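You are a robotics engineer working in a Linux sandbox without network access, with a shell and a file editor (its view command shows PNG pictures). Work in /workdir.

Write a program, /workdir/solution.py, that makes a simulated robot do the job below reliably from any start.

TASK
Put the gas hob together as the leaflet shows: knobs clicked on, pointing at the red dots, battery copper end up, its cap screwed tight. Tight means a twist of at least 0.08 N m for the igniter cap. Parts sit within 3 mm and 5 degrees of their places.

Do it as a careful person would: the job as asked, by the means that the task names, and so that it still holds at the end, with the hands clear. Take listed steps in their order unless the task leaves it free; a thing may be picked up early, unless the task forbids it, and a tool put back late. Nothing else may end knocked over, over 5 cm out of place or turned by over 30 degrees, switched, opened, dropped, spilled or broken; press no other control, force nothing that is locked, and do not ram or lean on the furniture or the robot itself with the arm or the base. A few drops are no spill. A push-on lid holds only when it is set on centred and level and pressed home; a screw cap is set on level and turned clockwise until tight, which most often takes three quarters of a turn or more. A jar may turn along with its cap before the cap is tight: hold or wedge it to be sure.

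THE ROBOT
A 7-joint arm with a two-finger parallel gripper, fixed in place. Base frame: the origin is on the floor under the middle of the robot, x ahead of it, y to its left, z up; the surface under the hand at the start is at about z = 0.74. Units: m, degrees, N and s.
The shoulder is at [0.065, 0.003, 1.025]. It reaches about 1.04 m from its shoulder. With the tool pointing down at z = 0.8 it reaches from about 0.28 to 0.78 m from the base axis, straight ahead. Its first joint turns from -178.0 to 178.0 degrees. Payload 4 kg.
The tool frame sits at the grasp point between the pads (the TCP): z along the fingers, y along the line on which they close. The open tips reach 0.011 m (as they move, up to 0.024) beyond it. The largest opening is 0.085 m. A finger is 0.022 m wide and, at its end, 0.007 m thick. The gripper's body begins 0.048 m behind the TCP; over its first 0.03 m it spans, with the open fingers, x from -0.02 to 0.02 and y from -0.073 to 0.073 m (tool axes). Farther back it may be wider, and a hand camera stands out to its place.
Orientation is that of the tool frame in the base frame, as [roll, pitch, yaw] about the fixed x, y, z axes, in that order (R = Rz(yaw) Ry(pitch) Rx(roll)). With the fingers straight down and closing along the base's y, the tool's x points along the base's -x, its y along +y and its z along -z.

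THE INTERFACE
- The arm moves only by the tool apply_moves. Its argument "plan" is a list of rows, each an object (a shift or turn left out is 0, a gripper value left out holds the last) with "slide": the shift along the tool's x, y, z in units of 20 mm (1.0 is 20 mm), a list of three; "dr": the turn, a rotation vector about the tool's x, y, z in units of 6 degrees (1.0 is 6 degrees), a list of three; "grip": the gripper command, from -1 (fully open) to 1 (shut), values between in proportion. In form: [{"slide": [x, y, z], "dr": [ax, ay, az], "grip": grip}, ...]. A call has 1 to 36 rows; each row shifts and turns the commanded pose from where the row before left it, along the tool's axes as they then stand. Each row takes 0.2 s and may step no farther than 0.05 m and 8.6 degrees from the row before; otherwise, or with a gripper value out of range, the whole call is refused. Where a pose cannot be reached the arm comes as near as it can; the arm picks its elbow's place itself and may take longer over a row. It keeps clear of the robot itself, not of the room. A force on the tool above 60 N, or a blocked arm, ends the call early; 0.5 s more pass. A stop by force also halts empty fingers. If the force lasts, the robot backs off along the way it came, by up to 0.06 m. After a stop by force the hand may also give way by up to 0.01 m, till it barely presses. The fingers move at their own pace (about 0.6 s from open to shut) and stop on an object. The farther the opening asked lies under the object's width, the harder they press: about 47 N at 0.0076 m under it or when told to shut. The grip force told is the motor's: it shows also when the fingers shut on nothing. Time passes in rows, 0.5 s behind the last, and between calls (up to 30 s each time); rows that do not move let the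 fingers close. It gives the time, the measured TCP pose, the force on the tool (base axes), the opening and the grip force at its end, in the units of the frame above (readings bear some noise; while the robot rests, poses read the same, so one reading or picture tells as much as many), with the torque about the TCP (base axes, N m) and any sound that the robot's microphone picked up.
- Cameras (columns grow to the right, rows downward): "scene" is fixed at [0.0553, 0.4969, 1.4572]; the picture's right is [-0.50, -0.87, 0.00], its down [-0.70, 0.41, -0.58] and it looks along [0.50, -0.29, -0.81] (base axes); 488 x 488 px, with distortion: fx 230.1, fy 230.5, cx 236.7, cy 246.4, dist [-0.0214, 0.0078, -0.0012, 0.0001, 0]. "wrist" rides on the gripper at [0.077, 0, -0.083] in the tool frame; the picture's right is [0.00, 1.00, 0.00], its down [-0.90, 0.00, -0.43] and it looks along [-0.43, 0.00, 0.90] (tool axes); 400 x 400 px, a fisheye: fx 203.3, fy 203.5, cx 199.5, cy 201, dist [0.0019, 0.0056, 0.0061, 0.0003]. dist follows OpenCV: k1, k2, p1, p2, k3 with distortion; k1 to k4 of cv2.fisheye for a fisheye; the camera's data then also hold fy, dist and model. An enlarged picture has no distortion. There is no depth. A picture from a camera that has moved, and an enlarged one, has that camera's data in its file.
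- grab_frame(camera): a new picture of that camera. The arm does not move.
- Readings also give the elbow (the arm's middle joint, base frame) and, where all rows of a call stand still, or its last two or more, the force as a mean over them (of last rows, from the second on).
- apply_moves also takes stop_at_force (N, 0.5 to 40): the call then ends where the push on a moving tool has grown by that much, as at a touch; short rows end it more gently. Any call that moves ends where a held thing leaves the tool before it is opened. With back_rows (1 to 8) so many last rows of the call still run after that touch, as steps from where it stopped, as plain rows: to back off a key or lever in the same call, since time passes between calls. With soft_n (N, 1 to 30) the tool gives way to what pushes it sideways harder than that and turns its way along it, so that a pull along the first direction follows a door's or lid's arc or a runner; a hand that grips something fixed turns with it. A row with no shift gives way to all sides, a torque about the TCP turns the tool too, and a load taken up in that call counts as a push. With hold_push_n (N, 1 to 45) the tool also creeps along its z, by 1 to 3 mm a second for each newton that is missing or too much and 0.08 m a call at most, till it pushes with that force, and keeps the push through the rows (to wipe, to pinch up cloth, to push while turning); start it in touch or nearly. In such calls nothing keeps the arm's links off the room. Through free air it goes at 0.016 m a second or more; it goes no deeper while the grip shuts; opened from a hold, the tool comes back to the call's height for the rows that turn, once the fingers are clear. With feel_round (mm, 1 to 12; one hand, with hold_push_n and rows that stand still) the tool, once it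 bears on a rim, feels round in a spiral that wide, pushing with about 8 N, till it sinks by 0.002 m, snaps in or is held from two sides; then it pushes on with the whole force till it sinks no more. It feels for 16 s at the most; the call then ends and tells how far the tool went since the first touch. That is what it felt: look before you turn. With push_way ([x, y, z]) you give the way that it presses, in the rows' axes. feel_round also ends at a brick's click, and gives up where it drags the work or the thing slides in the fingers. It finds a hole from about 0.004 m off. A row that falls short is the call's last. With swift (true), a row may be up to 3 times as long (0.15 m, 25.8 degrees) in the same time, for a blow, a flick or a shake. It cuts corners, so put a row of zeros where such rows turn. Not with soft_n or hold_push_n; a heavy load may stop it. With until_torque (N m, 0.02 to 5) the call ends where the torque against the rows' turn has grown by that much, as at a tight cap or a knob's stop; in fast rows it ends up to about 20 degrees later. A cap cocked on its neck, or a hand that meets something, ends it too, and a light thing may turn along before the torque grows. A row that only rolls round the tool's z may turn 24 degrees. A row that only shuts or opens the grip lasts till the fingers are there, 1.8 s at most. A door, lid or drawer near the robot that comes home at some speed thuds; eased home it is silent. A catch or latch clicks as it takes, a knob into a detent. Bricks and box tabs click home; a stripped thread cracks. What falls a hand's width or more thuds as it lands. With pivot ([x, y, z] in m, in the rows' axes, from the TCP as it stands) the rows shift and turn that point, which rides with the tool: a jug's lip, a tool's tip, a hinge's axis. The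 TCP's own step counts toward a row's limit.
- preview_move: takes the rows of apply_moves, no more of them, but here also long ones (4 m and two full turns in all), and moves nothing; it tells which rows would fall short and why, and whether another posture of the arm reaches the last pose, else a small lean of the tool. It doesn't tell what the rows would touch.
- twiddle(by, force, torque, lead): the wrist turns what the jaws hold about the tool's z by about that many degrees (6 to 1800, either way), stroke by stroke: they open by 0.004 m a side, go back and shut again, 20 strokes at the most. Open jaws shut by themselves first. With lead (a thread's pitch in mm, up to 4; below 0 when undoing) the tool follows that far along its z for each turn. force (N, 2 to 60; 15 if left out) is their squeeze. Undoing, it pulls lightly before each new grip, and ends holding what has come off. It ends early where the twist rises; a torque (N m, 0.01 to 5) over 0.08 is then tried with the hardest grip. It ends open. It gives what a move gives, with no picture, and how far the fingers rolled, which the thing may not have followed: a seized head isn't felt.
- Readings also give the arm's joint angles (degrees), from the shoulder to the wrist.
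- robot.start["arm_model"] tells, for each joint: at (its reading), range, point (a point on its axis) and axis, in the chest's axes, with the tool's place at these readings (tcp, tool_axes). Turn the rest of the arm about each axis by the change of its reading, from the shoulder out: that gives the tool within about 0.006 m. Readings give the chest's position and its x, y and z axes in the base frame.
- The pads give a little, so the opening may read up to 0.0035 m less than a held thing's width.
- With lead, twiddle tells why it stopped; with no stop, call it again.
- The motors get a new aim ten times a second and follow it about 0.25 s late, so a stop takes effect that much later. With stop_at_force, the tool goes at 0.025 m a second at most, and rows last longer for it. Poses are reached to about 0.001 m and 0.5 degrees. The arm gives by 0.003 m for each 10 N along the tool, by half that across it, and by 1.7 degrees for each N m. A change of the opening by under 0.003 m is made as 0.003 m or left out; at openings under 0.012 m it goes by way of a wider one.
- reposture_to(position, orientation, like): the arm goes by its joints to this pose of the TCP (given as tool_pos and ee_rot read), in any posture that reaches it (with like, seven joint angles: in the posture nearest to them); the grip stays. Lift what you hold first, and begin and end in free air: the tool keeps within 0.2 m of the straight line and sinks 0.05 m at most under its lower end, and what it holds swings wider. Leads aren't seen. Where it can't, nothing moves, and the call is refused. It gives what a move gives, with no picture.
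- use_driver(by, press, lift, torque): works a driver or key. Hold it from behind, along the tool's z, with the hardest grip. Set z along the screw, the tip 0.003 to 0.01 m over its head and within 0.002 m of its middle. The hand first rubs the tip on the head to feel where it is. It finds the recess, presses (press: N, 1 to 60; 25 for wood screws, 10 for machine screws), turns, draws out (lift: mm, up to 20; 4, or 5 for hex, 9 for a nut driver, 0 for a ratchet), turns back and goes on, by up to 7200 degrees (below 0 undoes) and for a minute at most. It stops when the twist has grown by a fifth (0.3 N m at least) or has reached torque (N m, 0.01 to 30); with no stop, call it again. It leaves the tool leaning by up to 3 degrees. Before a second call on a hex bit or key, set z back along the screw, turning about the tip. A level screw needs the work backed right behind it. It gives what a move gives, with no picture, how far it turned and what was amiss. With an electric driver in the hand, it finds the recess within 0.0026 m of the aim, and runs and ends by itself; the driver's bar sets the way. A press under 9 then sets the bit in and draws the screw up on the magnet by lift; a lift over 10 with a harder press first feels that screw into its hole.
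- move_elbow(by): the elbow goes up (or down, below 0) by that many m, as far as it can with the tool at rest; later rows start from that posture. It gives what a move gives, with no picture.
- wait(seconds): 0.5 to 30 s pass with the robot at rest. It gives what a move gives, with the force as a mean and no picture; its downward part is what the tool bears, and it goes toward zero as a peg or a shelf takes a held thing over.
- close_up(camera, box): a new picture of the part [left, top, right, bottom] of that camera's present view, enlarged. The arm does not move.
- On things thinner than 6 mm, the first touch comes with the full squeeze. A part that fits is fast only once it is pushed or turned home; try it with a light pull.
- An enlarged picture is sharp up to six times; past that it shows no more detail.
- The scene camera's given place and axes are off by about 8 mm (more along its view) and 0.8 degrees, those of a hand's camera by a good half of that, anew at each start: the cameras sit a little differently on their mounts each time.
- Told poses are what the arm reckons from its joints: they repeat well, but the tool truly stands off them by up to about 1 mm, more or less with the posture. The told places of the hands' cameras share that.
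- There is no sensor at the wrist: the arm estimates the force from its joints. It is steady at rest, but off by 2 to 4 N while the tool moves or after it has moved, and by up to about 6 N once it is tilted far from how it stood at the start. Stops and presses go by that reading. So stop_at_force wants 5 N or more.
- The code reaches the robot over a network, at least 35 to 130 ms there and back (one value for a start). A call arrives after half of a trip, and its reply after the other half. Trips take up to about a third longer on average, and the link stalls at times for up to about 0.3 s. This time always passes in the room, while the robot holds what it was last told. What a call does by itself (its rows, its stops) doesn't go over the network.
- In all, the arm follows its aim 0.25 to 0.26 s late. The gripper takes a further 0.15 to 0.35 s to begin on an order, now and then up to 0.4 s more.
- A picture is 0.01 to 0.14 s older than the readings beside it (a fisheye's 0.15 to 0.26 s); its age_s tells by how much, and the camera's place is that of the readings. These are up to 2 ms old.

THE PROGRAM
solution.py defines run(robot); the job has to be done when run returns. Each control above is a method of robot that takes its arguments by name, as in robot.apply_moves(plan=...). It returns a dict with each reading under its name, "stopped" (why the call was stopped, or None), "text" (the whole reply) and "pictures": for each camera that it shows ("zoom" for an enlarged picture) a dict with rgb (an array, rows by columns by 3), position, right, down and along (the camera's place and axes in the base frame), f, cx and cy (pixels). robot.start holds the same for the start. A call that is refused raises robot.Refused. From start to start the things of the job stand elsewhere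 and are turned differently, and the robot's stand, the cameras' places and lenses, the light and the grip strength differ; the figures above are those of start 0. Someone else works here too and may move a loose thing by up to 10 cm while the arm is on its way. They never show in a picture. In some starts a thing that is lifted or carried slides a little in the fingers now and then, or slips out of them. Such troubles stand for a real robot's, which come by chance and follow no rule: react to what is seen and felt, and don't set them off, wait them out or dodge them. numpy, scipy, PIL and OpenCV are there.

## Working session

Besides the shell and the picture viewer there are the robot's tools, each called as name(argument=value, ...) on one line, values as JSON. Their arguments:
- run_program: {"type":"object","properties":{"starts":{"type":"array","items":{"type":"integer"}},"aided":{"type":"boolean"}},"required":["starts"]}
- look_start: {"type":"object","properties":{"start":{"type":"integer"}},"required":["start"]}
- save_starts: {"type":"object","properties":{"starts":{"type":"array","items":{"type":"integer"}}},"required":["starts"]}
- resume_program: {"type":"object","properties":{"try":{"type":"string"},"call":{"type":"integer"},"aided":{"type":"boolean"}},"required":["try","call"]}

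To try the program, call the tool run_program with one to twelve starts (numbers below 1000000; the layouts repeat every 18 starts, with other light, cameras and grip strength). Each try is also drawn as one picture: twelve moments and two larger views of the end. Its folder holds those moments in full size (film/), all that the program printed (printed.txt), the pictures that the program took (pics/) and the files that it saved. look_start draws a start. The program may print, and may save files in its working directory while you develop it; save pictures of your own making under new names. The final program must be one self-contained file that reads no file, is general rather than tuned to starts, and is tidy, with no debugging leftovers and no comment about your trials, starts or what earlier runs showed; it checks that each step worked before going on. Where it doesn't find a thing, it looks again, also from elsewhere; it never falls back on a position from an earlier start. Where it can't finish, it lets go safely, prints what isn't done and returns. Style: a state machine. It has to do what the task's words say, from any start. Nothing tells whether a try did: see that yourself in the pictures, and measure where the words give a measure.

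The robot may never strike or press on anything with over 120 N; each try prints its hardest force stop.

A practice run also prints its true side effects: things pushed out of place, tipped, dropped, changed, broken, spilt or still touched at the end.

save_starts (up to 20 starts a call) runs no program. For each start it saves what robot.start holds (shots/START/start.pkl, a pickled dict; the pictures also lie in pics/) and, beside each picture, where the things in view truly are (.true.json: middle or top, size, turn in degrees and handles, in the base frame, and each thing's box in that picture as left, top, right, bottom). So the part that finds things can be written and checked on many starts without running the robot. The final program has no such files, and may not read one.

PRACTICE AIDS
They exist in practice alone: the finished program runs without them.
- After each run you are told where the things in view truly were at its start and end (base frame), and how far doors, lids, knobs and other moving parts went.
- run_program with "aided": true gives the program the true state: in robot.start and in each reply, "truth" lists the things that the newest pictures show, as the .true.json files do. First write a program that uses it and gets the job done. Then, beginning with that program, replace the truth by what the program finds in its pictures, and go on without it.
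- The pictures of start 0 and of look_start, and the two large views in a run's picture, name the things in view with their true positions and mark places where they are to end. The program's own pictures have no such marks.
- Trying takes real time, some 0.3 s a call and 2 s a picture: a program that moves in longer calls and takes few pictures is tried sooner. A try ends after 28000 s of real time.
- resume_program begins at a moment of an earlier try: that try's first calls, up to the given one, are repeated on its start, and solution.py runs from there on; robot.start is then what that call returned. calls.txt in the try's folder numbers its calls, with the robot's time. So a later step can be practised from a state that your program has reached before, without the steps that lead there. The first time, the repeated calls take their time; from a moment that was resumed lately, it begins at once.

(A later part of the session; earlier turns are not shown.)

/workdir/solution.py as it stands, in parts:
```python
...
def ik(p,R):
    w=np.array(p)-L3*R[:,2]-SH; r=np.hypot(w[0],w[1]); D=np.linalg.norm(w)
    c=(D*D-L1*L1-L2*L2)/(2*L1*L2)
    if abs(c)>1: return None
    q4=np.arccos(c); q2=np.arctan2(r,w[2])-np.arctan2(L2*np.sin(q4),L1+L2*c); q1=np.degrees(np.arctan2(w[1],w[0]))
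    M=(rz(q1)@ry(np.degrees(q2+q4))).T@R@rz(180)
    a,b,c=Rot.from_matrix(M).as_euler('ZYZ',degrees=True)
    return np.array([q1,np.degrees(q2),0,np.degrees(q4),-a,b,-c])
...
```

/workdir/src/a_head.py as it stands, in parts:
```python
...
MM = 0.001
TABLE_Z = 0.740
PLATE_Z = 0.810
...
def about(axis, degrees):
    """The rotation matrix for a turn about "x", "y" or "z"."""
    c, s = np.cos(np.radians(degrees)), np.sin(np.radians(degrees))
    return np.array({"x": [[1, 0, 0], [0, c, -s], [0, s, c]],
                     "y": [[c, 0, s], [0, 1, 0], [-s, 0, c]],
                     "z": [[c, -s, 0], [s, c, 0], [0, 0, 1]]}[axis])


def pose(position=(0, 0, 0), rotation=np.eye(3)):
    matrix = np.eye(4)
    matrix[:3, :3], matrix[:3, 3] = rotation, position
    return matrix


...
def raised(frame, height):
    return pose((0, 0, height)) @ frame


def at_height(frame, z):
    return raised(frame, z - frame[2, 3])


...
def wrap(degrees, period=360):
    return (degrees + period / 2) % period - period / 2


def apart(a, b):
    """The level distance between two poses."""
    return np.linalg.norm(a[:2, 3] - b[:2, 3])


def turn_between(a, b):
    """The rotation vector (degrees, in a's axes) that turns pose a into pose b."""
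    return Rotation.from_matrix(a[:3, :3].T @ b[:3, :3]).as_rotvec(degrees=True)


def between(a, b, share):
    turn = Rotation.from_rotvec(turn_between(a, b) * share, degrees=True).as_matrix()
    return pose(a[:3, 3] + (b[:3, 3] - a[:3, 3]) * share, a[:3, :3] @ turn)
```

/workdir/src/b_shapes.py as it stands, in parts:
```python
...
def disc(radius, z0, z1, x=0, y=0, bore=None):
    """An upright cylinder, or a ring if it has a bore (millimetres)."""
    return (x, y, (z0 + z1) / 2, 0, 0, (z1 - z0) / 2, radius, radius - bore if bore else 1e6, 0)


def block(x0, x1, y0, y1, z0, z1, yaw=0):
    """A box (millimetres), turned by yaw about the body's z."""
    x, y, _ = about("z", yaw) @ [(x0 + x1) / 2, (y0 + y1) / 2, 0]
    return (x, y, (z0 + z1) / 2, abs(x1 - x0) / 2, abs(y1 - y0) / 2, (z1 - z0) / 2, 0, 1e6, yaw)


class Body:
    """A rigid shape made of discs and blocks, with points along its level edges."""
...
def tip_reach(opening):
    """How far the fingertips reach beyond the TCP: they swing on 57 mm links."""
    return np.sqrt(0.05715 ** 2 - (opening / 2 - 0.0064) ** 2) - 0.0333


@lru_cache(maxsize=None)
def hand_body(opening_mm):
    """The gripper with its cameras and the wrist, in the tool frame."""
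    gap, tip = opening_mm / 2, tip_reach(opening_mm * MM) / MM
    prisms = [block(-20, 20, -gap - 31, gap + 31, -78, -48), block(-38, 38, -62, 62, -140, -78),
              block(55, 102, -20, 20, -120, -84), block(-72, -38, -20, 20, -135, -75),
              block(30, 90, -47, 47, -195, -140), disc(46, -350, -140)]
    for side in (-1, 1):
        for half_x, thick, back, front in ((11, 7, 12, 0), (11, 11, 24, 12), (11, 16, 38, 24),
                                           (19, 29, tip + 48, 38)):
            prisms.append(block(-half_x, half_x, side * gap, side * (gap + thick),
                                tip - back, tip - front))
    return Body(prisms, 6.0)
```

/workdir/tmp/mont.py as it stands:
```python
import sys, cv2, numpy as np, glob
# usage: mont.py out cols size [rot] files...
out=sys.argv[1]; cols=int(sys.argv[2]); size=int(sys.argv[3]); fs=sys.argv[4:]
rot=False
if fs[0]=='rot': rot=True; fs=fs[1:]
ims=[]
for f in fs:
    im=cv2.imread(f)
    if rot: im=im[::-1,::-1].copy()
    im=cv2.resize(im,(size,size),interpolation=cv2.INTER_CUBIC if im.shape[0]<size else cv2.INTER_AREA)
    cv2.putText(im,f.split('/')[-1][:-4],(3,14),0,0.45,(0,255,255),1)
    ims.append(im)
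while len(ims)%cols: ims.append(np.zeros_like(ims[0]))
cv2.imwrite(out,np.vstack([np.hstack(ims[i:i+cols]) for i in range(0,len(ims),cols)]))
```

View /workdir/tmp/m.png

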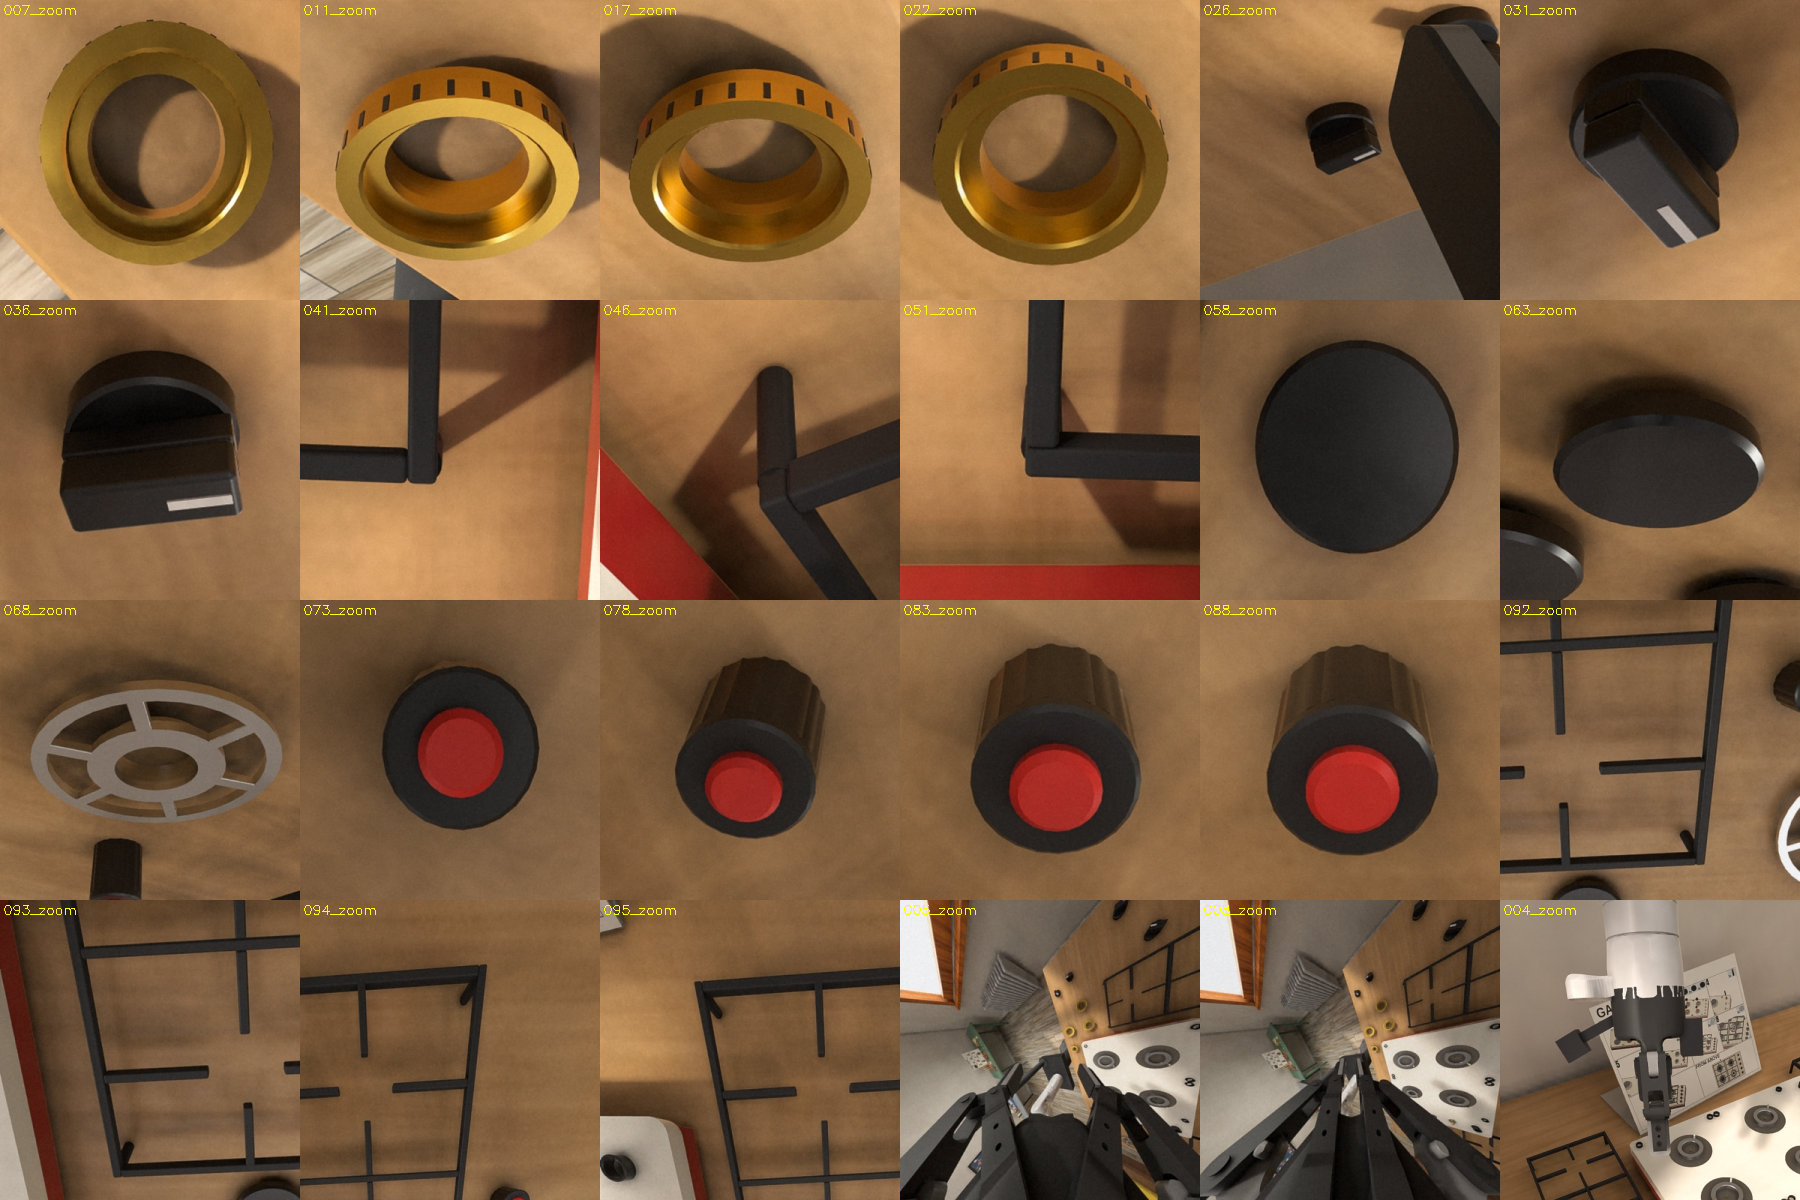

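```bash
cd /workdir && python3 - <<'E'
s=open('src/b_shapes.py').read()
s=s.replace('73 * -1','-73')
i=s.index('@lru_cache(maxsize=None)\ndef hand_body')
s=s[:i]+'''@lru_cache(maxsize=None)
def hand_body(opening_mm):
    """The gripper with its cameras and the wrist, in the tool frame."""
    gap, tip = opening_mm / 2, tip_reach(opening_mm * MM) / MM
    prisms = [block(-37, 37, -50, 50, -140, -78), block(-58, -37, -20, 20, -120, -80),
              block(30, 90, -47, 47, -170, -135), disc(46, -350, -140)]
    for side in (-1, 1):
        for half_x, inner, outer, back, front in (
                (11, gap, gap + 7, tip - 12, tip), (11, gap, gap + 11, tip - 24, tip - 12),
                (11, gap, gap + 16, tip - 38, tip - 24), (14, gap, gap + 26, tip - 46, tip - 38),
                (19, 0.7 * gap, gap + 29, -48, tip - 44), (20, 0.3 * gap, 55 + 0.43 * gap, -78, -48)):
            prisms.append(block(-half_x, half_x, side * inner, side * outer, back, front))
    return Body(prisms + [block(60, 100, -16, 16, -107, -75)], 6.0)
'''
open('src/b_shapes.py','w').write(s)
E
cat > src/c_arm.py <<'E'


# ---------------------------------------------------------------- the arm

SHOULDER = np.array([0.06, 0.0, 1.025])
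UPPER_ARM, FOREARM, WRIST_TO_TCP = 0.4208, 0.3143, 0.3095
WIDE_OPEN = 0.085


def attitude(heading, lean=0.0):
    """Fingers down, the camera toward the heading; a lean swings the fingertips that way too."""
    return about("z", heading) @ np.diag([1.0, -1.0, -1.0]) @ about("y", lean)


def bearing_of(point):
    return np.degrees(np.arctan2(point[1] - SHOULDER[1], point[0] - SHOULDER[0]))


def joints_for(tool):
    """The joint angles for a tool pose with the elbow up, or None if it is out of reach."""
    wrist = tool[:3, 3] - WRIST_TO_TCP * tool[:3, 2] - SHOULDER
    bend = (wrist @ wrist - UPPER_ARM ** 2 - FOREARM ** 2) / (2 * UPPER_ARM * FOREARM)
    if abs(bend) > 1:
        return None
    elbow = np.arccos(bend)
    shoulder = (np.arctan2(np.hypot(*wrist[:2]), wrist[2])
                - np.arctan2(FOREARM * np.sin(elbow), UPPER_ARM + FOREARM * bend))
    swing, shoulder, elbow = np.degrees([np.arctan2(wrist[1], wrist[0]), shoulder, elbow])
    hand = (about("z", swing) @ about("y", shoulder + elbow)).T @ tool[:3, :3] @ about("z", 180)
    twist, nod, roll = np.degrees([np.arctan2(hand[1, 2], hand[0, 2]), np.arccos(hand[2, 2]),
                                   np.arctan2(hand[2, 1], -hand[2, 0])])
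    return np.array([swing, shoulder, 0.0, elbow, -twist, nod, -roll])


def within_reach(tool):
    """Whether the arm takes this pose with room to spare in every joint."""
    angles = joints_for(tool)
    return (angles is not None and angles[1] > -5 and 22 < angles[3] < 141
            and abs(angles[4]) < 120 and angles[5] < 113 and abs(angles[6]) < 135)


def straight(start, end, step=0.035):
    """The poses of a straight move, one for each row."""
    count = max(np.linalg.norm(end[:3, 3] - start[:3, 3]) / step,
                np.linalg.norm(turn_between(start, end)) / 8, 1)
    count = int(np.ceil(count))
    return [between(start, end, (row + 1) / count) for row in range(count)]


def round_the_shoulder(start, end):
    """The poses of a move that swings round the shoulder and never unwinds the wrist too far."""
    def polar(tool):
        bearing = bearing_of(tool[:3, 3])
        lean = np.degrees(np.arctan2(tool[2, 0], -tool[2, 2]))
        heading = np.degrees(np.arctan2(tool[0, 1], -tool[1, 1]))
        return np.array([bearing, np.linalg.norm(tool[:2, 3] - SHOULDER[:2]), tool[2, 3],
                         wrap(heading - bearing), lean])

    def cartesian(bearing, radius, z, heading, lean):
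        x, y, _ = SHOULDER + about("z", bearing) @ [radius, 0, 0]
        return pose((x, y, z), attitude(bearing + heading, lean))

    a, b = polar(start), polar(end)
    way = np.linalg.norm([np.radians(b[0] - a[0]) * max(a[1], b[1]), *(b - a)[1:3]])
    turn = np.hypot(b[0] + b[3] - a[0] - a[3], b[4] - a[4])
    count = int(np.ceil(max(way / 0.035, turn / 7, 1)))
    return [cartesian(*(a + (b - a) * row / count)) for row in range(1, count)] + [end]


class Arm:
    """The robot's controls in terms of poses, with its newest readings."""

    def __init__(self, robot):
        self.robot = robot
        self.asked_opening = WIDE_OPEN
        self._note(robot.start)

    def _note(self, reply):
        turn = Rotation.from_euler("xyz", reply["ee_rot"], degrees=True)
        self.pose = pose(reply["tool_pos"], turn.as_matrix())
        self.opening = reply["gripper_width"]
        self.force = np.array(reply["ft_force"])
        self.joints = np.array(reply["joint angles"])
        self.stopped = reply["stopped"]
        self.report = reply["text"]

    def follow(self, path, **options):
        """Moves through the poses, a row for each. Tells whether it got through without a stop."""
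        path = [self.pose, *path]
        rows = []
        for a, b in zip(path, path[1:]):
            shift = (b[:3, 3] - a[:3, 3]) @ a[:3, :3]
            rows.append({"slide": (shift / 0.02).tolist(), "dr": (turn_between(a, b) / 6).tolist(),
                         "grip": 1 - 2 * self.asked_opening / WIDE_OPEN})
        for first in range(0, len(rows), 36):
            self._note(self.robot.apply_moves(plan=rows[first:first + 36], **options))
            if self.stopped:
                return False
        return True

    def move(self, goal, step=0.035, **options):
        return self.follow(straight(self.pose, goal, step), **options)

    def settle(self, goal, tolerance=0.4 * MM):
        """Corrects what is left over from a move."""
        for _ in range(3):
            if apart(self.pose, goal) < tolerance and np.linalg.norm(turn_between(self.pose, goal)) < 0.3:
                break
            self.move(goal)

    def lower(self, depth, force=6):
        """Goes straight down until the tool touches something. Tells whether it did."""
        return not self.move(raised(self.pose, -depth), step=3 * MM, stop_at_force=force)

    def set_opening(self, opening):
        self.asked_opening = float(np.clip(opening, 0, WIDE_OPEN))
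        self.follow([self.pose] * 3)

    def reposture(self, tool):
        """Goes to the pose by the joints, with the elbow up."""
        self._note(self.robot.reposture_to(
            position=tool[:3, 3].tolist(), like=joints_for(tool).tolist(),
            orientation=Rotation.from_matrix(tool[:3, :3]).as_euler("xyz", degrees=True).tolist()))
E
cat > src/dev_log.py <<'E'


class Logged:
    """dev: logs every call"""
    SKIP = ('time_s','tool_pos','ee_rot','ft_force','moment','gripper_width','grasp_force','joint angles','stopped','text','elbow','chest position','chest axes','truth','pictures','mean force',"joints allow a turn about the tool's z of")
    def __init__(s, robot):
        s._r = robot; s.start = robot.start; s.Refused = robot.Refused; s.out = open('log.txt', 'w', buffering=1); s.n = 0; s.truth = robot.start.get('truth')
    def say(s, *a):
        print('   #', *a, file=s.out)
    def __getattr__(s, name):
        def call(**k):
            s.n += 1
            try:
                r = getattr(s._r, name)(**k)
            except s._r.Refused as e:
                print(s.n, name, 'REFUSED', e, file=s.out); raise
            if 'truth' in r: s.truth = r['truth']
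            a = {x: (len(v) if x == 'plan' else v) for x, v in k.items() if x not in ('camera', 'like', 'position', 'orientation')}
            if 'tool_pos' in r:
                print(s.n, name[:5], ' '.join(f'{x}={v}' for x, v in a.items()), f"t{r['time_s']}", np.round(np.array(r['tool_pos']) * 1000, 1).tolist(), r['ee_rot'], 'F', r['ft_force'], 'M', r['moment'], 'w', round(r['gripper_width'] * 1000, 1), 'g', r['grasp_force'],
                      'q', np.round(r['joint angles']).astype(int).tolist(), (r['stopped'] or '')[:110], [(x, v) for x, v in r.items() if x not in s.SKIP] or '', file=s.out)
            else:
                print(s.n, name, a, file=s.out)
            return r
        return call
np.set_printoptions(precision=4, suppress=True, linewidth=170)
E
cat > tmp/exp1.py <<'E'


def zoom(robot, arm, P, rad):
    a = np.radians(25.6); R = arm.pose[:3, :3]
    pos = arm.pose[:3, 3] + R @ [0.077, 0, -0.083]
    C = np.stack([R[:, 1], R @ [-np.cos(a), 0, -np.sin(a)], R @ [-np.sin(a), 0, np.cos(a)]], 1)
    pts = np.array([np.array(P) + rad * np.array([np.cos(t), np.sin(t), 0]) for t in np.arange(0, 6.28, 0.4)])
    c = (pts - pos) @ C; r = np.hypot(c[:, 0], c[:, 1]); uv = 203 * c[:, :2] * (np.arctan2(r, c[:, 2]) / r)[:, None] + 200
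    lo, hi = uv.min(0), uv.max(0); m = (lo + hi) / 2; h = min(max((hi - lo).max() / 2, 33), 199); m = np.clip(m, h, 400 - h)
    robot.close_up(camera='wrist', box=[int(v) for v in (*(m - h), *(m + h))])

def grip_pose(x, y, z, heading, lean, tip_z, width, rise=2.4):
    R = attitude(heading, lean); d = min(11, rise / max(np.tan(np.radians(abs(lean))), 1e-6)) * MM; s = 1 if lean >= 0 else -1
    corner = np.array([x, y, z + tip_z * MM]) - s * d * (about('z', heading) @ [1, 0, 0])
    return pose(corner - R @ [-s * 0.011, 0, tip_reach(width * MM)], R)

def travel(arm, goal, z=0.94):
    a = at_height(arm.pose, max(z, arm.pose[2, 3])); b = at_height(goal, max(z, goal[2, 3]))
    arm.follow(straight(arm.pose, a) + round_the_shoulder(a, b) + straight(b, goal))

def run(robot):
    robot = Logged(robot); arm = Arm(robot)
    arm.reposture(pose((0.45, 0, 1.05), attitude(0)))
    H = np.array([0.5006, 0.0496])
    def job(tag, xy, hd, lean, tip_z, width, to, hd2, z0, rad, hover=0.03, extra=16, seat=None, pickz=TABLE_Z):
        robot.say('=====', tag)
        g = grip_pose(*xy, pickz, hd, lean, tip_z, width); robot.say('reach', within_reach(g), joints_for(g))
        arm.asked_opening = min(width + extra, 85) * MM
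        travel(arm, raised(g, 0.05)); zoom(robot, arm, (*xy, pickz + 0.01), rad + 0.015)
        arm.move(raised(g, 0.02)); arm.settle(raised(g, 0.02)); arm.lower(arm.pose[2, 3] - g[2, 3])
        arm.set_opening(0); zoom(robot, arm, (*xy, pickz + 0.01), rad + 0.015)
        t = H + np.array(to) * MM
        p = grip_pose(*t, z0, hd2, lean, tip_z, width); robot.say('reach', within_reach(p), 'goal', p[:3, 3] * 1000)
        travel(arm, raised(p, hover)); arm.settle(raised(p, hover)); zoom(robot, arm, (*t, z0 + hover / 2), rad + 0.03)
        touched = arm.lower(hover + (0.012 if seat is None else seat))
        robot.say('foot z over plate', (arm.pose[2, 3] - p[2, 3] + z0 - PLATE_Z) * 1000, touched)
        zoom(robot, arm, (*t, z0 + 0.01), rad + 0.02)
        return t
    def release(t, width, rad, extra=14):
        arm.set_opening((width + extra) * MM); arm.move(raised(arm.pose, 0.05)); zoom(robot, arm, (*t, PLATE_Z + 0.01), rad + 0.02)
    for xy, r, to in (((0.282, 0.378), 30, (-73, 145)), ((0.375, 0.481), 26, (73, 145)), ((0.388, 0.379), 26, (73, -55)), ((0.281, 0.263), 21, (-73, -55))):
        t = job('crown', xy, 45, 0, 9.5, 2 * r, to, -45 + 0, PLATE_Z + 0.002, r * MM); release(t, 2 * r, r * MM)
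    for xy, hd, r, to in (((0.407, -0.358), -20, 31, (-73, 145)), ((0.371, -0.261), -45, 27, (73, 145)), ((0.327, -0.368), -60, 27, (73, -55)), ((0.287, -0.296), -60, 22, (-73, -55))):
        t = job('cap', xy, hd, 0, 5.5, 2 * r, to, -45, PLATE_Z + 0.016, r * MM); release(t, 2 * r, r * MM)
    t = job('battery', (0.39, -0.442), -50, 0, 38, 14, (122, -205), -20, PLATE_Z + 0.012, 0.015, hover=0.01, seat=0.036, extra=24); release(t, 14, 0.015)
    for h in (0, 60):
        travel(arm, pose((t[0] - 0.03 * np.cos(np.radians(h)), t[1] - 0.03 * np.sin(np.radians(h)), 0.9), attitude(h)), 0.9); zoom(robot, arm, (*t, PLATE_Z + 0.01), 0.025)
    for xy, yaw, lean, to, hd2 in (((0.275, 0.599), -63 + 180, 0, (-122, -205), 90), ((0.354, 0.626), -180 + 180, 0, (-61, -205), 90)):
        t = job('knob', xy, yaw, lean, 9, 12, to, hd2, PLATE_Z + 0.002, 0.017, extra=24)
        arm.follow([arm.pose] * 4, hold_push_n=15); arm.follow([arm.pose] * 4, hold_push_n=30); arm.follow([arm.pose] * 4, hold_push_n=45)
        arm.move(raised(arm.pose, 0.016), step=0.002, stop_at_force=6)
        release(t, 12, 0.017)
    travel(arm, pose((0.45, -0.3, 1.0), attitude(-40))); robot.grab_frame(camera='wrist')
E
cat src/a_head.py src/b_shapes.py src/c_arm.py src/dev_log.py tmp/exp1.py > solution.py && python3 -c "
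exec(open('solution.py').read())
T=pose((0.5,0.2,0.9),attitude(40,15)); print(joints_for(T))
import sys; sys.path.insert(0,'tmp'); import lib1; print(lib1.ik(T[:3,3],T[:3,:3]))
print(round_the_shoulder(T,pose((0.4,-0.3,0.9),attitude(-100,0)))[0], T)
"
```

```text
[ 21.4162  24.2273   0.     107.6443  -8.4455  34.1675  24.9957]
[ 21.4162  24.2273   0.     107.6443  -8.4455  34.1675  24.9957]
[[ 0.8097  0.5495  0.2062  0.509 ]
 [ 0.5325 -0.8355  0.1356  0.1751]
 [ 0.2468  0.     -0.9691  0.9   ]
 [ 0.      0.      0.      1.    ]] [[ 0.7399  0.6428  0.1983  0.5   ]
 [ 0.6209 -0.766   0.1664  0.2   ]
 [ 0.2588  0.     -0.9659  0.9   ]
 [ 0.      0.      0.      1.    ]]
```

run_program(starts=[0])

```text
start 0: the program ran to its end; ended at 299 s after 209 calls; force stops 0; side effects: none; picture: runs/012_start0/film.png
truly, at the start (base frame, m): large burner crown middle [0.282, 0.378, 0.749], turned 8.0 degrees; large burner cap middle [0.407, -0.358, 0.747], turned -2.0 degrees; medium burner crown middle [0.375, 0.481, 0.749], turned 31.0 degrees; medium burner cap middle [0.371, -0.261, 0.747], turned 2.0 degrees; small burner crown middle [0.281, 0.263, 0.749], turned -128.0 degrees; small burner cap middle [0.287, -0.296, 0.747], turned -7.0 degrees; medium burner crown middle [0.388, 0.379, 0.749], turned -96.0 degrees; medium burner cap middle [0.327, -0.368, 0.747], turned -99.0 degrees; pan grate middle [0.611, 0.427, 0.761], turned -92.0 degrees; pan grate middle [0.611, -0.332, 0.761], turned -87.0 degrees; coffee pot trivet middle [0.484, -0.545, 0.746], turned -70.0 degrees; igniter battery middle [0.39, -0.442, 0.765], turned 93.0 degrees; hob knob middle [0.275, 0.599, 0.751], turned -63.0 degrees; hob knob middle [0.354, 0.626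, 0.751], turned -180.0 degrees; hob knob middle [0.537, 0.69, 0.751], turned -9.0 degrees; hob knob middle [0.599, 0.582, 0.751], turned 147.0 degrees
truly, at the end (base frame, m): large burner crown middle [0.427, 0.196, 0.821], turned -82.0 degrees; large burner cap middle [0.427, 0.196, 0.832], turned -26.0 degrees; medium burner crown middle [0.573, 0.196, 0.821], turned -56.0 degrees; medium burner cap middle [0.573, 0.196, 0.832], turned 1.0 degrees; small burner crown middle [0.427, -0.005, 0.821], turned 143.0 degrees; small burner cap middle [0.428, -0.005, 0.832], turned 4.0 degrees; medium burner crown middle [0.574, -0.004, 0.821], turned 173.0 degrees; medium burner cap middle [0.575, -0.004, 0.832], turned -84.0 degrees; pan grate middle [0.611, 0.427, 0.761], turned -92.0 degrees; pan grate middle [0.611, -0.332, 0.761], turned -87.0 degrees; coffee pot trivet middle [0.484, -0.545, 0.746], turned -70.0 degrees; igniter battery middle [0.622, -0.155, 0.81], turned 124.0 degrees; hob knob middle [0.378, -0.155, 0.825], turned -88.0 degrees; hob knob middle [0.439, -0.155, 0.824], turned -90.0 degrees; hob knob middle [0.537, 0.69, 0.751], turned -9.0 degrees; hob knob middle [0.599, 0.582, 0.751], turned 147.0 degrees
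```

```bash
cd /workdir && cat runs/012_start0/log.txt | sed 's/apply plan=//' | cut -c1-210 | awk 'NR<=36 || NR>150' | grep -v close_up
```

```text
1 repos  t8.0 [450.6, 0.2, 1050.0] [180.0, 0.2, 0.1] F [1.7, -0.4, -2.3] M [-0.04, 0.22, 0.08] w 85.1 g 0.1 q [2, 12, 3, 92, -1, 76, 1]  
   # ===== crown
   # reach True [ 59.5742  40.4725   0.     107.8104  -0.      31.7171 -14.5742]
2 19 t12.7 [282.3, 377.8, 816.7] [179.9, 0.0, 45.0] F [1.8, -1.4, -0.9] M [0.11, 0.2, -0.11] w 76.4 g 0.0 q [48, 36, -17, 106, 15, 40, -29]  
4 1 t13.5 [281.8, 377.9, 788.3] [179.9, -0.1, 44.9] F [3.2, -0.6, -0.8] M [0.12, 0.37, 0.04] w 75.9 g 0.0 q [49, 39, -15, 107, 17, 36, -30]  
5 7 stop_at_force=6 t15.5 [282.4, 377.7, 768.1] [179.9, -0.1, 44.9] F [3.3, -0.6, 0.9] M [0.15, 0.23, 0.24] w 75.9 g 0.0 q [50, 42, -14, 108, 18, 33, -30]  
6 3 t17.5 [282.5, 377.7, 768.1] [179.9, -0.1, 44.9] F [3.1, -0.3, 0.9] M [0.13, 0.22, 0.24] w 59.1 g 46.5 q [50, 42, -14, 108, 18, 33, -30]  
   # reach True goal [427.6    194.6    840.2496]
8 20 t22.1 [427.3, 194.8, 870.3] [179.8, 0.1, -44.9] F [3.5, 1.1, -0.9] M [-0.24, 0.36, 0.07] w 59.1 g 46.6 q [31, 27, 4, 107, -3, 46, -70]  
10 15 stop_at_force=6 t25.4 [427.7, 194.6, 840.2] [179.8, 0.1, -44.8] F [1.3, -0.6, 1.5] M [-0.03, 0.03, 0.17] w 59.1 g 46.4 q [31, 30, 4, 109, -3, 41, -69] stopped in row 13: the force on the tool changed by a
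   # foot z over plate 1.9503842473356237 True
12 3 t27.0 [427.7, 194.7, 840.2] [179.8, 0.1, -44.8] F [1.8, -0.2, 1.0] M [-0.01, 0.07, 0.17] w 73.9 g 0.1 q [31, 30, 4, 109, -3, 41, -70]  
13 2 t27.9 [427.0, 194.3, 890.5] [179.8, 0.1, -44.8] F [1.4, -0.9, 0.1] M [0.0, 0.15, 0.05] w 73.9 g 0.0 q [31, 25, 5, 106, -3, 49, -70]  
   # ===== crown
   # reach True [ 56.7798  52.516    0.      77.4035  -0.      50.0805 -11.7798]
15 19 t32.3 [375.9, 481.5, 819.9] [-180.0, -0.2, 44.9] F [0.3, 1.4, 0.0] M [-0.39, -0.03, 0.19] w 68.0 g 0.0 q [49, 50, -15, 75, 14, 57, -21]  
17 1 t33.2 [375.8, 480.5, 790.3] [180.0, 0.0, 44.9] F [2.2, 1.3, 0.1] M [-0.18, 0.24, 0.19] w 68.0 g 0.0 q [49, 52, -15, 76, 14, 54, -22]  
18 1 t34.0 [374.9, 481.6, 789.0] [180.0, 0.0, 44.9] F [2.5, 1.6, -0.3] M [-0.26, 0.21, 0.22] w 68.0 g 0.0 q [49, 52, -15, 76, 14, 53, -22]  
19 1 t34.7 [374.9, 481.3, 790.5] [180.0, 0.0, 44.9] F [2.9, 1.8, -0.5] M [-0.29, 0.26, 0.17] w 68.0 g 0.0 q [49, 52, -15, 76, 14, 54, -22]  
20 7 stop_at_force=6 t36.7 [374.7, 480.6, 770.0] [180.0, 0.1, 44.9] F [2.4, -0.1, -0.3] M [-0.1, 0.09, 0.16] w 68.0 g 0.1 q [49, 54, -14, 77, 15, 51, -22]  
21 3 t38.7 [374.8, 480.8, 770.2] [180.0, 0.0, 44.9] F [2.6, 0.3, -0.4] M [-0.14, 0.08, 0.15] w 51.2 g 46.1 q [49, 54, -14, 77, 15, 51, -22]  
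   # reach True goal [573.6    194.6    841.8839]
23 20 t43.4 [574.9, 195.6, 872.6] [-179.9, -0.2, -44.8] F [1.8, -0.3, -1.1] M [0.03, 0.13, 0.03] w 51.2 g 45.7 q [23, 41, 5, 79, -3, 60, -63]  
24 1 t44.2 [573.2, 194.8, 871.5] [-180.0, 0.2, -45.1] F [0.4, 0.5, -2.1] M [-0.27, 0.19, 0.11] w 51.2 g 44.6 q [23, 41, 5, 79, -4, 60, -63]  
25 1 t45.0 [574.2, 194.1, 872.0] [-180.0, 0.2, -45.1] F [1.3, 0.8, -2.0] M [-0.16, 0.14, -0.03] w 51.2 g 45.3 q [23, 41, 5, 79, -4, 60, -63]  
26 1 t45.7 [573.1, 195.2, 872.2] [-179.8, -0.4, -44.6] F [0.8, 0.9, -2.2] M [-0.04, -0.04, 0.01] w 51.2 g 45.7 q [24, 41, 5, 80, -3, 59, -63]  
28 15 stop_at_force=6 t48.7 [573.2, 194.9, 845.1] [180.0, -0.3, -44.6] F [2.0, -2.1, -0.4] M [0.33, 0.13, 0.09] w 51.2 g 45.6 q [23, 43, 5, 81, -4, 56, -63] stopped in row 12: the force on the tool changed by a
   # foot z over plate 5.216087139628067 True
   # ===== cap
   # reach True [-52.5157  36.0981   0.     120.4472  -0.      23.4547  -7.4843]
123 20 t176.7 [286.4, -295.5, 816.8] [-179.8, 0.1, -60.0] F [2.3, -1.7, -2.4] M [0.18, 0.39, 0.14] w 59.6 g 0.0 q [-40, 30, 18, 119, -16, 34, 9]  
125 1 t177.5 [286.7, -295.5, 787.0] [179.8, -0.2, -60.5] F [2.4, 0.0, -0.9] M [-0.19, 0.15, 0.03] w 59.6 g 0.1 q [-41, 34, 16, 121, -18, 28, 10]  
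126 1 t178.2 [287.2, -296.5, 787.8] [-179.7, 0.0, -59.6] F [1.8, -0.4, -1.4] M [0.02, 0.15, 0.02] w 59.6 g 0.1 q [-42, 34, 15, 120, -18, 28, 11]  
127 1 t179.0 [287.5, -295.5, 786.8] [179.8, -0.3, -60.2] F [2.3, 0.1, 0.1] M [-0.13, 0.22, 0.16] w 59.6 g 0.1 q [-41, 34, 16, 120, -18, 28, 10]  
128 1 t179.7 [287.1, -296.5, 786.7] [-180.0, 0.4, -60.2] F [2.6, -0.2, 0.0] M [-0.06, 0.25, 0.04] w 59.6 g 0.0 q [-42, 34, 16, 120, -18, 29, 10]  
129 7 stop_at_force=6 t181.7 [286.8, -296.1, 767.6] [-180.0, 0.4, -60.2] F [3.1, 0.5, -1.5] M [-0.16, 0.31, 0.18] w 59.6 g 0.1 q [-43, 36, 14, 120, -19, 26, 12]  
130 3 t183.4 [286.6, -296.1, 767.7] [-179.9, 0.4, -60.2] F [2.7, 0.6, -1.7] M [-0.13, 0.23, 0.18] w 44.0 g 46.8 q [-43, 36, 14, 120, -19, 26, 12]  
   # reach True goal [427.6     -5.4    853.1797]
132 17 t187.4 [426.3, -4.2, 881.9] [-179.9, 0.0, -44.7] F [0.5, 0.6, -2.1] M [-0.25, 0.07, 0.11] w 43.7 g 46.4 q [5, 21, 8, 116, -4, 44, -40]  
133 1 t188.3 [428.2, -4.8, 882.9] [179.7, -0.2, -45.2] F [0.7, 0.1, -2.5] M [0.03, -0.22, 0.11] w 43.7 g 46.3 q [6, 21, 8, 115, -4, 44, -41]  
134 1 t189.1 [427.7, -6.2, 883.7] [-179.9, -0.1, -44.7] F [1.4, 0.0, -3.0] M [0.06, 0.03, -0.03] w 43.7 g 46.5 q [5, 20, 8, 116, -4, 44, -40]  
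135 1 t189.8 [427.3, -5.7, 883.4] [-180.0, 0.4, -45.2] F [1.4, 0.2, -3.4] M [-0.09, -0.02, 0.21] w 43.7 g 46.5 q [5, 21, 8, 115, -4, 45, -40]  
137 15 stop_at_force=6 t192.9 [427.8, -5.6, 853.1] [-180.0, 0.4, -45.2] F [1.6, 1.5, 1.2] M [-0.37, 0.15, 0.14] w 43.7 g 46.8 q [4, 24, 7, 117, -5, 39, -39] stopped in row 13: the force on the tool changed by a
   # foot z over plate 15.920344671869756 True
139 3 t194.6 [427.9, -5.6, 853.1] [-180.0, 0.4, -45.2] F [1.8, 1.5, 1.0] M [-0.39, 0.16, 0.13] w 58.8 g 0.1 q [4, 24, 7, 117, -5, 39, -39]  
140 2 t195.5 [427.1, -5.4, 903.3] [-179.9, 0.3, -45.2] F [1.0, 0.3, -1.1] M [-0.06, 0.14, -0.09] w 58.8 g 0.1 q [5, 18, 8, 114, -4, 48, -40]  
   # ===== battery
   # reach True [-53.2547  47.2034   0.      82.2079  -0.      50.5887   3.2547]
142 21 t200.3 [390.2, -442.6, 852.2] [180.0, 0.2, -49.8] F [2.7, 1.7, -0.3] M [-0.34, 0.25, 0.07] w 37.5 g 0.0 q [-45, 44, 14, 80, -12, 58, 12]  
144 1 t201.1 [390.7, -441.4, 823.0] [180.0, -0.1, -50.3] F [1.0, -0.3, -0.8] M [0.07, -0.09, 0.13] w 37.5 g 0.1 q [-45, 46, 14, 82, -12, 54, 12]  
145 1 t201.9 [389.6, -442.6, 821.3] [-180.0, -0.1, -49.8] F [1.4, -0.6, -0.1] M [0.05, 0.07, 0.02] w 37.5 g 0.1 q [-46, 46, 14, 82, -12, 54, 13]  
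146 1 t202.6 [390.2, -441.4, 821.8] [179.9, -0.1, -49.8] F [1.7, -0.6, -0.5] M [0.09, 0.14, 0.04] w 37.5 g 0.1 q [-46, 46, 14, 82, -12, 54, 13]  
147 1 t203.4 [390.1, -441.5, 822.2] [179.9, -0.1, -50.3] F [1.2, -1.3, -0.7] M [0.16, 0.02, 0.11] w 37.5 g 0.1 q [-46, 46, 14, 82, -12, 54, 12]  
148 7 stop_at_force=6 t205.3 [390.1, -441.8, 801.0] [-180.0, 0.0, -50.3] F [0.9, -0.3, -1.0] M [0.04, -0.08, 0.14] w 37.5 g 0.1 q [-46, 48, 14, 83, -13, 51, 13]  
149 3 t206.9 [390.1, -441.8, 801.1] [-180.0, 0.0, -50.3] F [0.9, -0.4, -0.8] M [0.05, -0.08, 0.13] w 14.0 g 46.7 q [-46, 48, 14, 83, -13, 51, 13]  
   # reach True goal [ 622.6    -155.4     883.8469]
151 18 t211.1 [622.5, -155.2, 893.8] [179.9, -0.1, -19.8] F [2.2, 2.2, -1.4] M [-0.45, 0.22, 0.21] w 14.0 g 47.3 q [-12, 44, 7, 69, -5, 67, -1]  
153 16 stop_at_force=6 t214.9 [622.3, -155.0, 847.1] [179.9, -0.1, -19.8] F [0.9, 0.7, -0.5] M [-0.11, 0.03, 0.24] w 14.0 g 46.9 q [-12, 47, 6, 72, -5, 61, -1]  
   # foot z over plate -24.746850306906822 False
155 3 t216.5 [622.3, -155.0, 847.2] [179.9, -0.1, -19.8] F [0.9, 0.7, -0.3] M [-0.12, 0.04, 0.26] w 28.3 g 0.1 q [-12, 47, 6, 72, -5, 61, -1]  
156 2 t217.5 [621.7, -154.9, 897.7] [179.9, -0.1, -19.8] F [2.7, -0.2, -0.3] M [0.09, 0.29, -0.07] w 28.3 g 0.1 q [-12, 44, 7, 69, -5, 67, -1]  
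158 5 t219.1 [592.9, -155.7, 899.4] [-180.0, 0.3, 0.1] F [1.8, -1.0, 0.3] M [0.23, 0.23, 0.01] w 28.3 g 0.1 q [-16, 40, 2, 75, -1, 65, 17]  
160 11 t221.9 [607.5, -181.5, 899.7] [-179.9, -0.2, 60.0] F [2.4, 2.1, -1.0] M [-0.36, 0.18, -0.06] w 28.3 g 0.0 q [-25, 44, -13, 69, 10, 68, 72]  
   # ===== knob
   # reach True [70.2553 59.6525  0.     59.9499 -0.     60.3976 46.7447]
162 35 t229.5 [278.2, 599.8, 819.5] [-180.0, 0.3, 117.0] F [2.2, 0.4, -0.7] M [-0.09, 0.11, 0.09] w 36.4 g 0.0 q [62, 59, -22, 56, 20, 68, 36]  
164 1 t230.4 [274.0, 598.5, 792.7] [-180.0, 0.3, 117.0] F [3.9, -0.8, -0.8] M [0.09, 0.31, 0.03] w 36.4 g 0.1 q [62, 60, -21, 59, 20, 65, 35]  
165 1 t231.2 [275.8, 599.0, 792.9] [179.8, -0.5, 116.9] F [2.8, -1.3, -1.4] M [0.06, 0.31, 0.24] w 36.4 g 0.1 q [61, 60, -21, 59, 20, 64, 36]  
166 1 t232.0 [274.6, 599.1, 792.9] [180.0, 0.3, 116.9] F [1.9, 0.4, -0.6] M [0.09, 0.31, 0.11] w 36.4 g 0.1 q [62, 60, -21, 58, 20, 65, 35]  
167 1 t232.7 [274.7, 598.9, 792.9] [-179.8, -0.2, 117.0] F [2.0, 0.7, -1.0] M [0.02, 0.35, 0.02] w 36.4 g 0.1 q [61, 60, -21, 59, 20, 64, 36]  
168 7 stop_at_force=6 t234.7 [275.2, 599.3, 772.7] [-179.8, -0.2, 116.9] F [1.7, -0.8, -0.1] M [0.11, 0.19, 0.15] w 36.4 g 0.1 q [61, 62, -21, 59, 20, 62, 36]  
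169 3 t236.2 [275.1, 599.2, 772.6] [-179.8, -0.2, 116.9] F [1.7, -0.8, 0.0] M [0.1, 0.2, 0.16] w 12.3 g 47.2 q [61, 62, -21, 59, 20, 62, 36]  
   # reach True goal [ 378.6    -155.4     844.8486]
171 36 t244.0 [397.3, -141.0, 941.7] [179.8, 0.1, 91.2] F [2.9, -1.3, 0.1] M [0.18, 0.32, 0.11] w 12.3 g 46.7 q [-36, 16, -17, 110, 6, 55, 108]  
172 3 t245.2 [382.1, -155.1, 876.4] [179.9, 0.2, 90.3] F [1.2, 0.3, -1.3] M [-0.16, 0.0, 0.15] w 12.3 g 46.4 q [-37, 21, -15, 117, 8, 42, 108]  
173 1 t245.9 [378.5, -155.8, 875.1] [-180.0, 0.1, 89.8] F [2.2, -0.2, -1.4] M [-0.14, 0.27, 0.08] w 12.3 g 46.5 q [-38, 21, -15, 118, 8, 42, 108]  
174 1 t246.7 [378.8, -155.5, 875.2] [-180.0, 0.1, 89.8] F [2.3, -0.2, -1.4] M [-0.13, 0.27, 0.08] w 12.3 g 46.9 q [-38, 21, -15, 118, 8, 42, 108]  
176 15 stop_at_force=6 t249.2 [378.5, -154.8, 855.3] [-179.9, 0.1, 90.3] F [2.8, -1.5, -0.3] M [0.07, 0.36, 0.03] w 12.3 g 47.1 q [-37, 24, -14, 119, 9, 38, 107] stopped in row 10: the force on the tool changed
   # foot z over plate 12.451399842165811 True
178 4 hold_push_n=15 t250.6 [378.6, -154.8, 855.4] [-179.9, 0.1, 90.3] F [-0.1, -0.1, 14.1] M [0.15, 0.47, 0.04] w 12.3 g 46.9 q [-37, 24, -14, 119, 9, 38, 107]  
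179 4 hold_push_n=30 t251.9 [378.7, -154.7, 855.2] [-179.9, 0.1, 90.4] F [-3.1, 1.4, 30.1] M [0.23, 0.64, 0.02] w 12.3 g 46.9 q [-37, 24, -14, 119, 9, 38, 107]  
180 4 hold_push_n=45 t253.3 [379.0, -154.7, 854.9] [-179.9, 0.2, 90.4] F [-6.4, 2.7, 46.4] M [0.25, 0.77, 0.03] w 12.3 g 47.1 q [-37, 24, -14, 119, 10, 38, 107]  
181 9 stop_at_force=6 t254.2 [379.0, -154.8, 854.6] [-180.0, 0.1, 90.3] F [2.7, -0.8, 0.3] M [0.06, 0.21, 0.13] w 12.3 g 46.9 q [-37, 24, -14, 119, 10, 38, 107] stopped in row 2: the force on the tool changed b
182 3 t255.8 [378.9, -154.8, 854.6] [-180.0, 0.1, 90.3] F [2.8, -0.9, -0.2] M [0.08, 0.21, 0.15] w 26.3 g 0.1 q [-37, 24, -14, 119, 10, 38, 107]  
183 2 t256.7 [378.7, -155.5, 904.6] [-180.0, 0.1, 90.3] F [1.5, 0.9, -0.6] M [-0.16, 0.1, 0.03] w 26.3 g 0.0 q [-39, 18, -16, 115, 7, 48, 109]  
   # ===== knob
   # reach True [ 64.843   68.7223   0.      38.939   -0.      72.3387 -64.843 ]
185 36 t264.6 [356.5, 626.9, 914.9] [-179.8, -0.2, -0.2] F [2.2, 1.2, 1.7] M [-0.07, 0.14, 0.02] w 36.4 g 0.0 q [65, 64, 1, 23, -1, 93, -65]  
186 3 t265.7 [356.9, 626.6, 824.7] [-179.9, -0.1, -0.2] F [2.2, 0.3, -0.5] M [-0.13, 0.18, 0.04] w 36.4 g 0.0 q [65, 66, 1, 35, -1, 79, -64]  
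188 1 t267.3 [354.1, 626.4, 793.0] [-180.0, -0.1, -0.2] F [1.8, -0.3, 0.0] M [0.05, 0.06, 0.12] w 36.4 g 0.1 q [65, 67, 1, 38, -1, 74, -65]  
189 1 t268.8 [353.8, 625.9, 792.6] [-179.7, 0.3, 0.3] F [2.2, 0.0, 1.1] M [0.02, 0.06, 0.07] w 36.4 g 0.0 q [65, 67, 1, 38, -1, 74, -64]  
190 1 t269.5 [353.6, 625.2, 793.5] [179.9, -0.2, -0.3] F [2.3, -0.4, 0.6] M [0.0, 0.03, 0.06] w 36.4 g 0.2 q [65, 67, 1, 38, -1, 74, -65]  
191 1 t270.3 [354.4, 626.5, 792.0] [179.5, 0.0, 0.3] F [2.0, 0.0, -0.1] M [-0.12, 0.17, 0.09] w 36.4 g 0.1 q [65, 68, 1, 36, -1, 76, -64]  
192 7 stop_at_force=6 t272.2 [354.4, 626.7, 773.6] [179.5, 0.0, 0.2] F [2.7, 0.0, -1.2] M [-0.04, 0.28, -0.04] w 36.4 g 0.0 q [65, 69, 1, 37, -1, 74, -64]  
193 3 t274.0 [354.4, 626.7, 773.5] [179.5, 0.0, 0.2] F [2.6, -0.1, -1.1] M [-0.06, 0.29, -0.13] w 12.3 g 46.6 q [65, 69, 1, 37, -1, 74, -64]  
   # reach True goal [ 439.6    -155.4     844.8486]
195 36 t281.8 [454.9, -141.2, 935.1] [-179.9, -0.4, 87.3] F [1.8, -0.9, -1.8] M [0.2, 0.31, 0.05] w 12.3 g 47.0 q [-34, 23, -19, 100, 8, 58, 99]  
196 3 t282.9 [439.7, -156.4, 869.8] [-179.8, -0.2, 90.0] F [1.5, 1.4, -1.6] M [-0.34, 0.01, 0.12] w 12.3 g 46.5 q [-36, 28, -18, 108, 11, 46, 102]  
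197 1 t283.7 [439.5, -155.5, 874.8] [-179.8, -0.2, 90.0] F [0.9, 0.1, -2.0] M [-0.14, 0.0, -0.11] w 12.3 g 46.5 q [-36, 28, -18, 107, 11, 47, 102]  
199 15 stop_at_force=6 t286.7 [438.8, -155.5, 846.7] [179.8, 0.0, 90.0] F [1.1, -0.4, 0.5] M [-0.04, 0.04, -0.09] w 12.3 g 47.1 q [-35, 30, -17, 110, 13, 42, 100] stopped in row 12: the force on the tool change
   # foot z over plate 3.85139984216587 True
201 4 hold_push_n=15 t288.2 [439.2, -155.7, 846.5] [179.8, 0.2, 89.9] F [-3.6, -0.4, 15.2] M [-0.08, 0.1, -0.07] w 12.3 g 47.2 q [-34, 30, -17, 110, 13, 42, 100]  
202 4 hold_push_n=30 t289.5 [438.6, -155.9, 845.5] [179.8, 0.2, 89.9] F [-8.0, 0.4, 31.3] M [0.22, 0.18, -0.04] w 12.3 g 46.7 q [-35, 30, -17, 110, 13, 41, 100]  [('heard', 'snap')]
203 4 hold_push_n=45 t290.9 [438.6, -155.9, 845.4] [179.7, 0.2, 89.9] F [-12.5, 2.2, 44.6] M [0.3, 0.27, -0.08] w 12.3 g 46.8 q [-35, 30, -17, 110, 13, 41, 100]  
204 9 stop_at_force=6 t291.8 [438.6, -155.9, 845.4] [179.8, 0.1, 90.0] F [1.3, -0.5, 0.6] M [0.0, 0.06, 0.15] w 12.3 g 46.8 q [-35, 30, -17, 110, 13, 41, 100] stopped in row 2: the force on the tool changed by 
205 3 t293.4 [439.1, -155.0, 845.5] [179.8, 0.1, 90.0] F [1.4, 0.0, -0.3] M [-0.05, -0.12, 0.15] w 26.3 g 0.1 q [-35, 30, -17, 110, 13, 42, 100]  
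206 2 t294.4 [439.4, -155.3, 895.5] [179.7, 0.1, 89.9] F [1.0, 0.3, -2.2] M [-0.2, 0.03, 0.1] w 26.3 g 0.1 q [-36, 25, -19, 106, 11, 50, 102]  
208 22 t299.4 [450.6, -300.8, 999.3] [-179.8, 0.4, -39.9] F [3.2, -0.1, -0.7] M [-0.12, 0.32, 0.12] w 26.3 g 0.1 q [-30, 27, 12, 80, -6, 74, 3]  
209 grab_frame {}
```

```bash
cd /workdir && ls runs/012_start0/pics/*zoom.png | wc -l && python3 tmp/mont.py tmp/m.png 10 200 runs/012_start0/pics/*zoom.png; grep "foot z" runs/012_start0/log.txt
```

```text
57
   # foot z over plate 1.9503842473356237 True
   # foot z over plate 5.216087139628067 True
   # foot z over plate 7.716087139628125 True
   # foot z over plate 1.1463802090758701 True
   # foot z over plate 16.01548197375491 True
   # foot z over plate 15.091815825335031 True
   # foot z over plate 14.891815825335053 True
   # foot z over plate 15.920344671869756 True
   # foot z over plate -24.746850306906822 False
   # foot z over plate 12.451399842165811 True
   # foot z over plate 3.85139984216587 True
```

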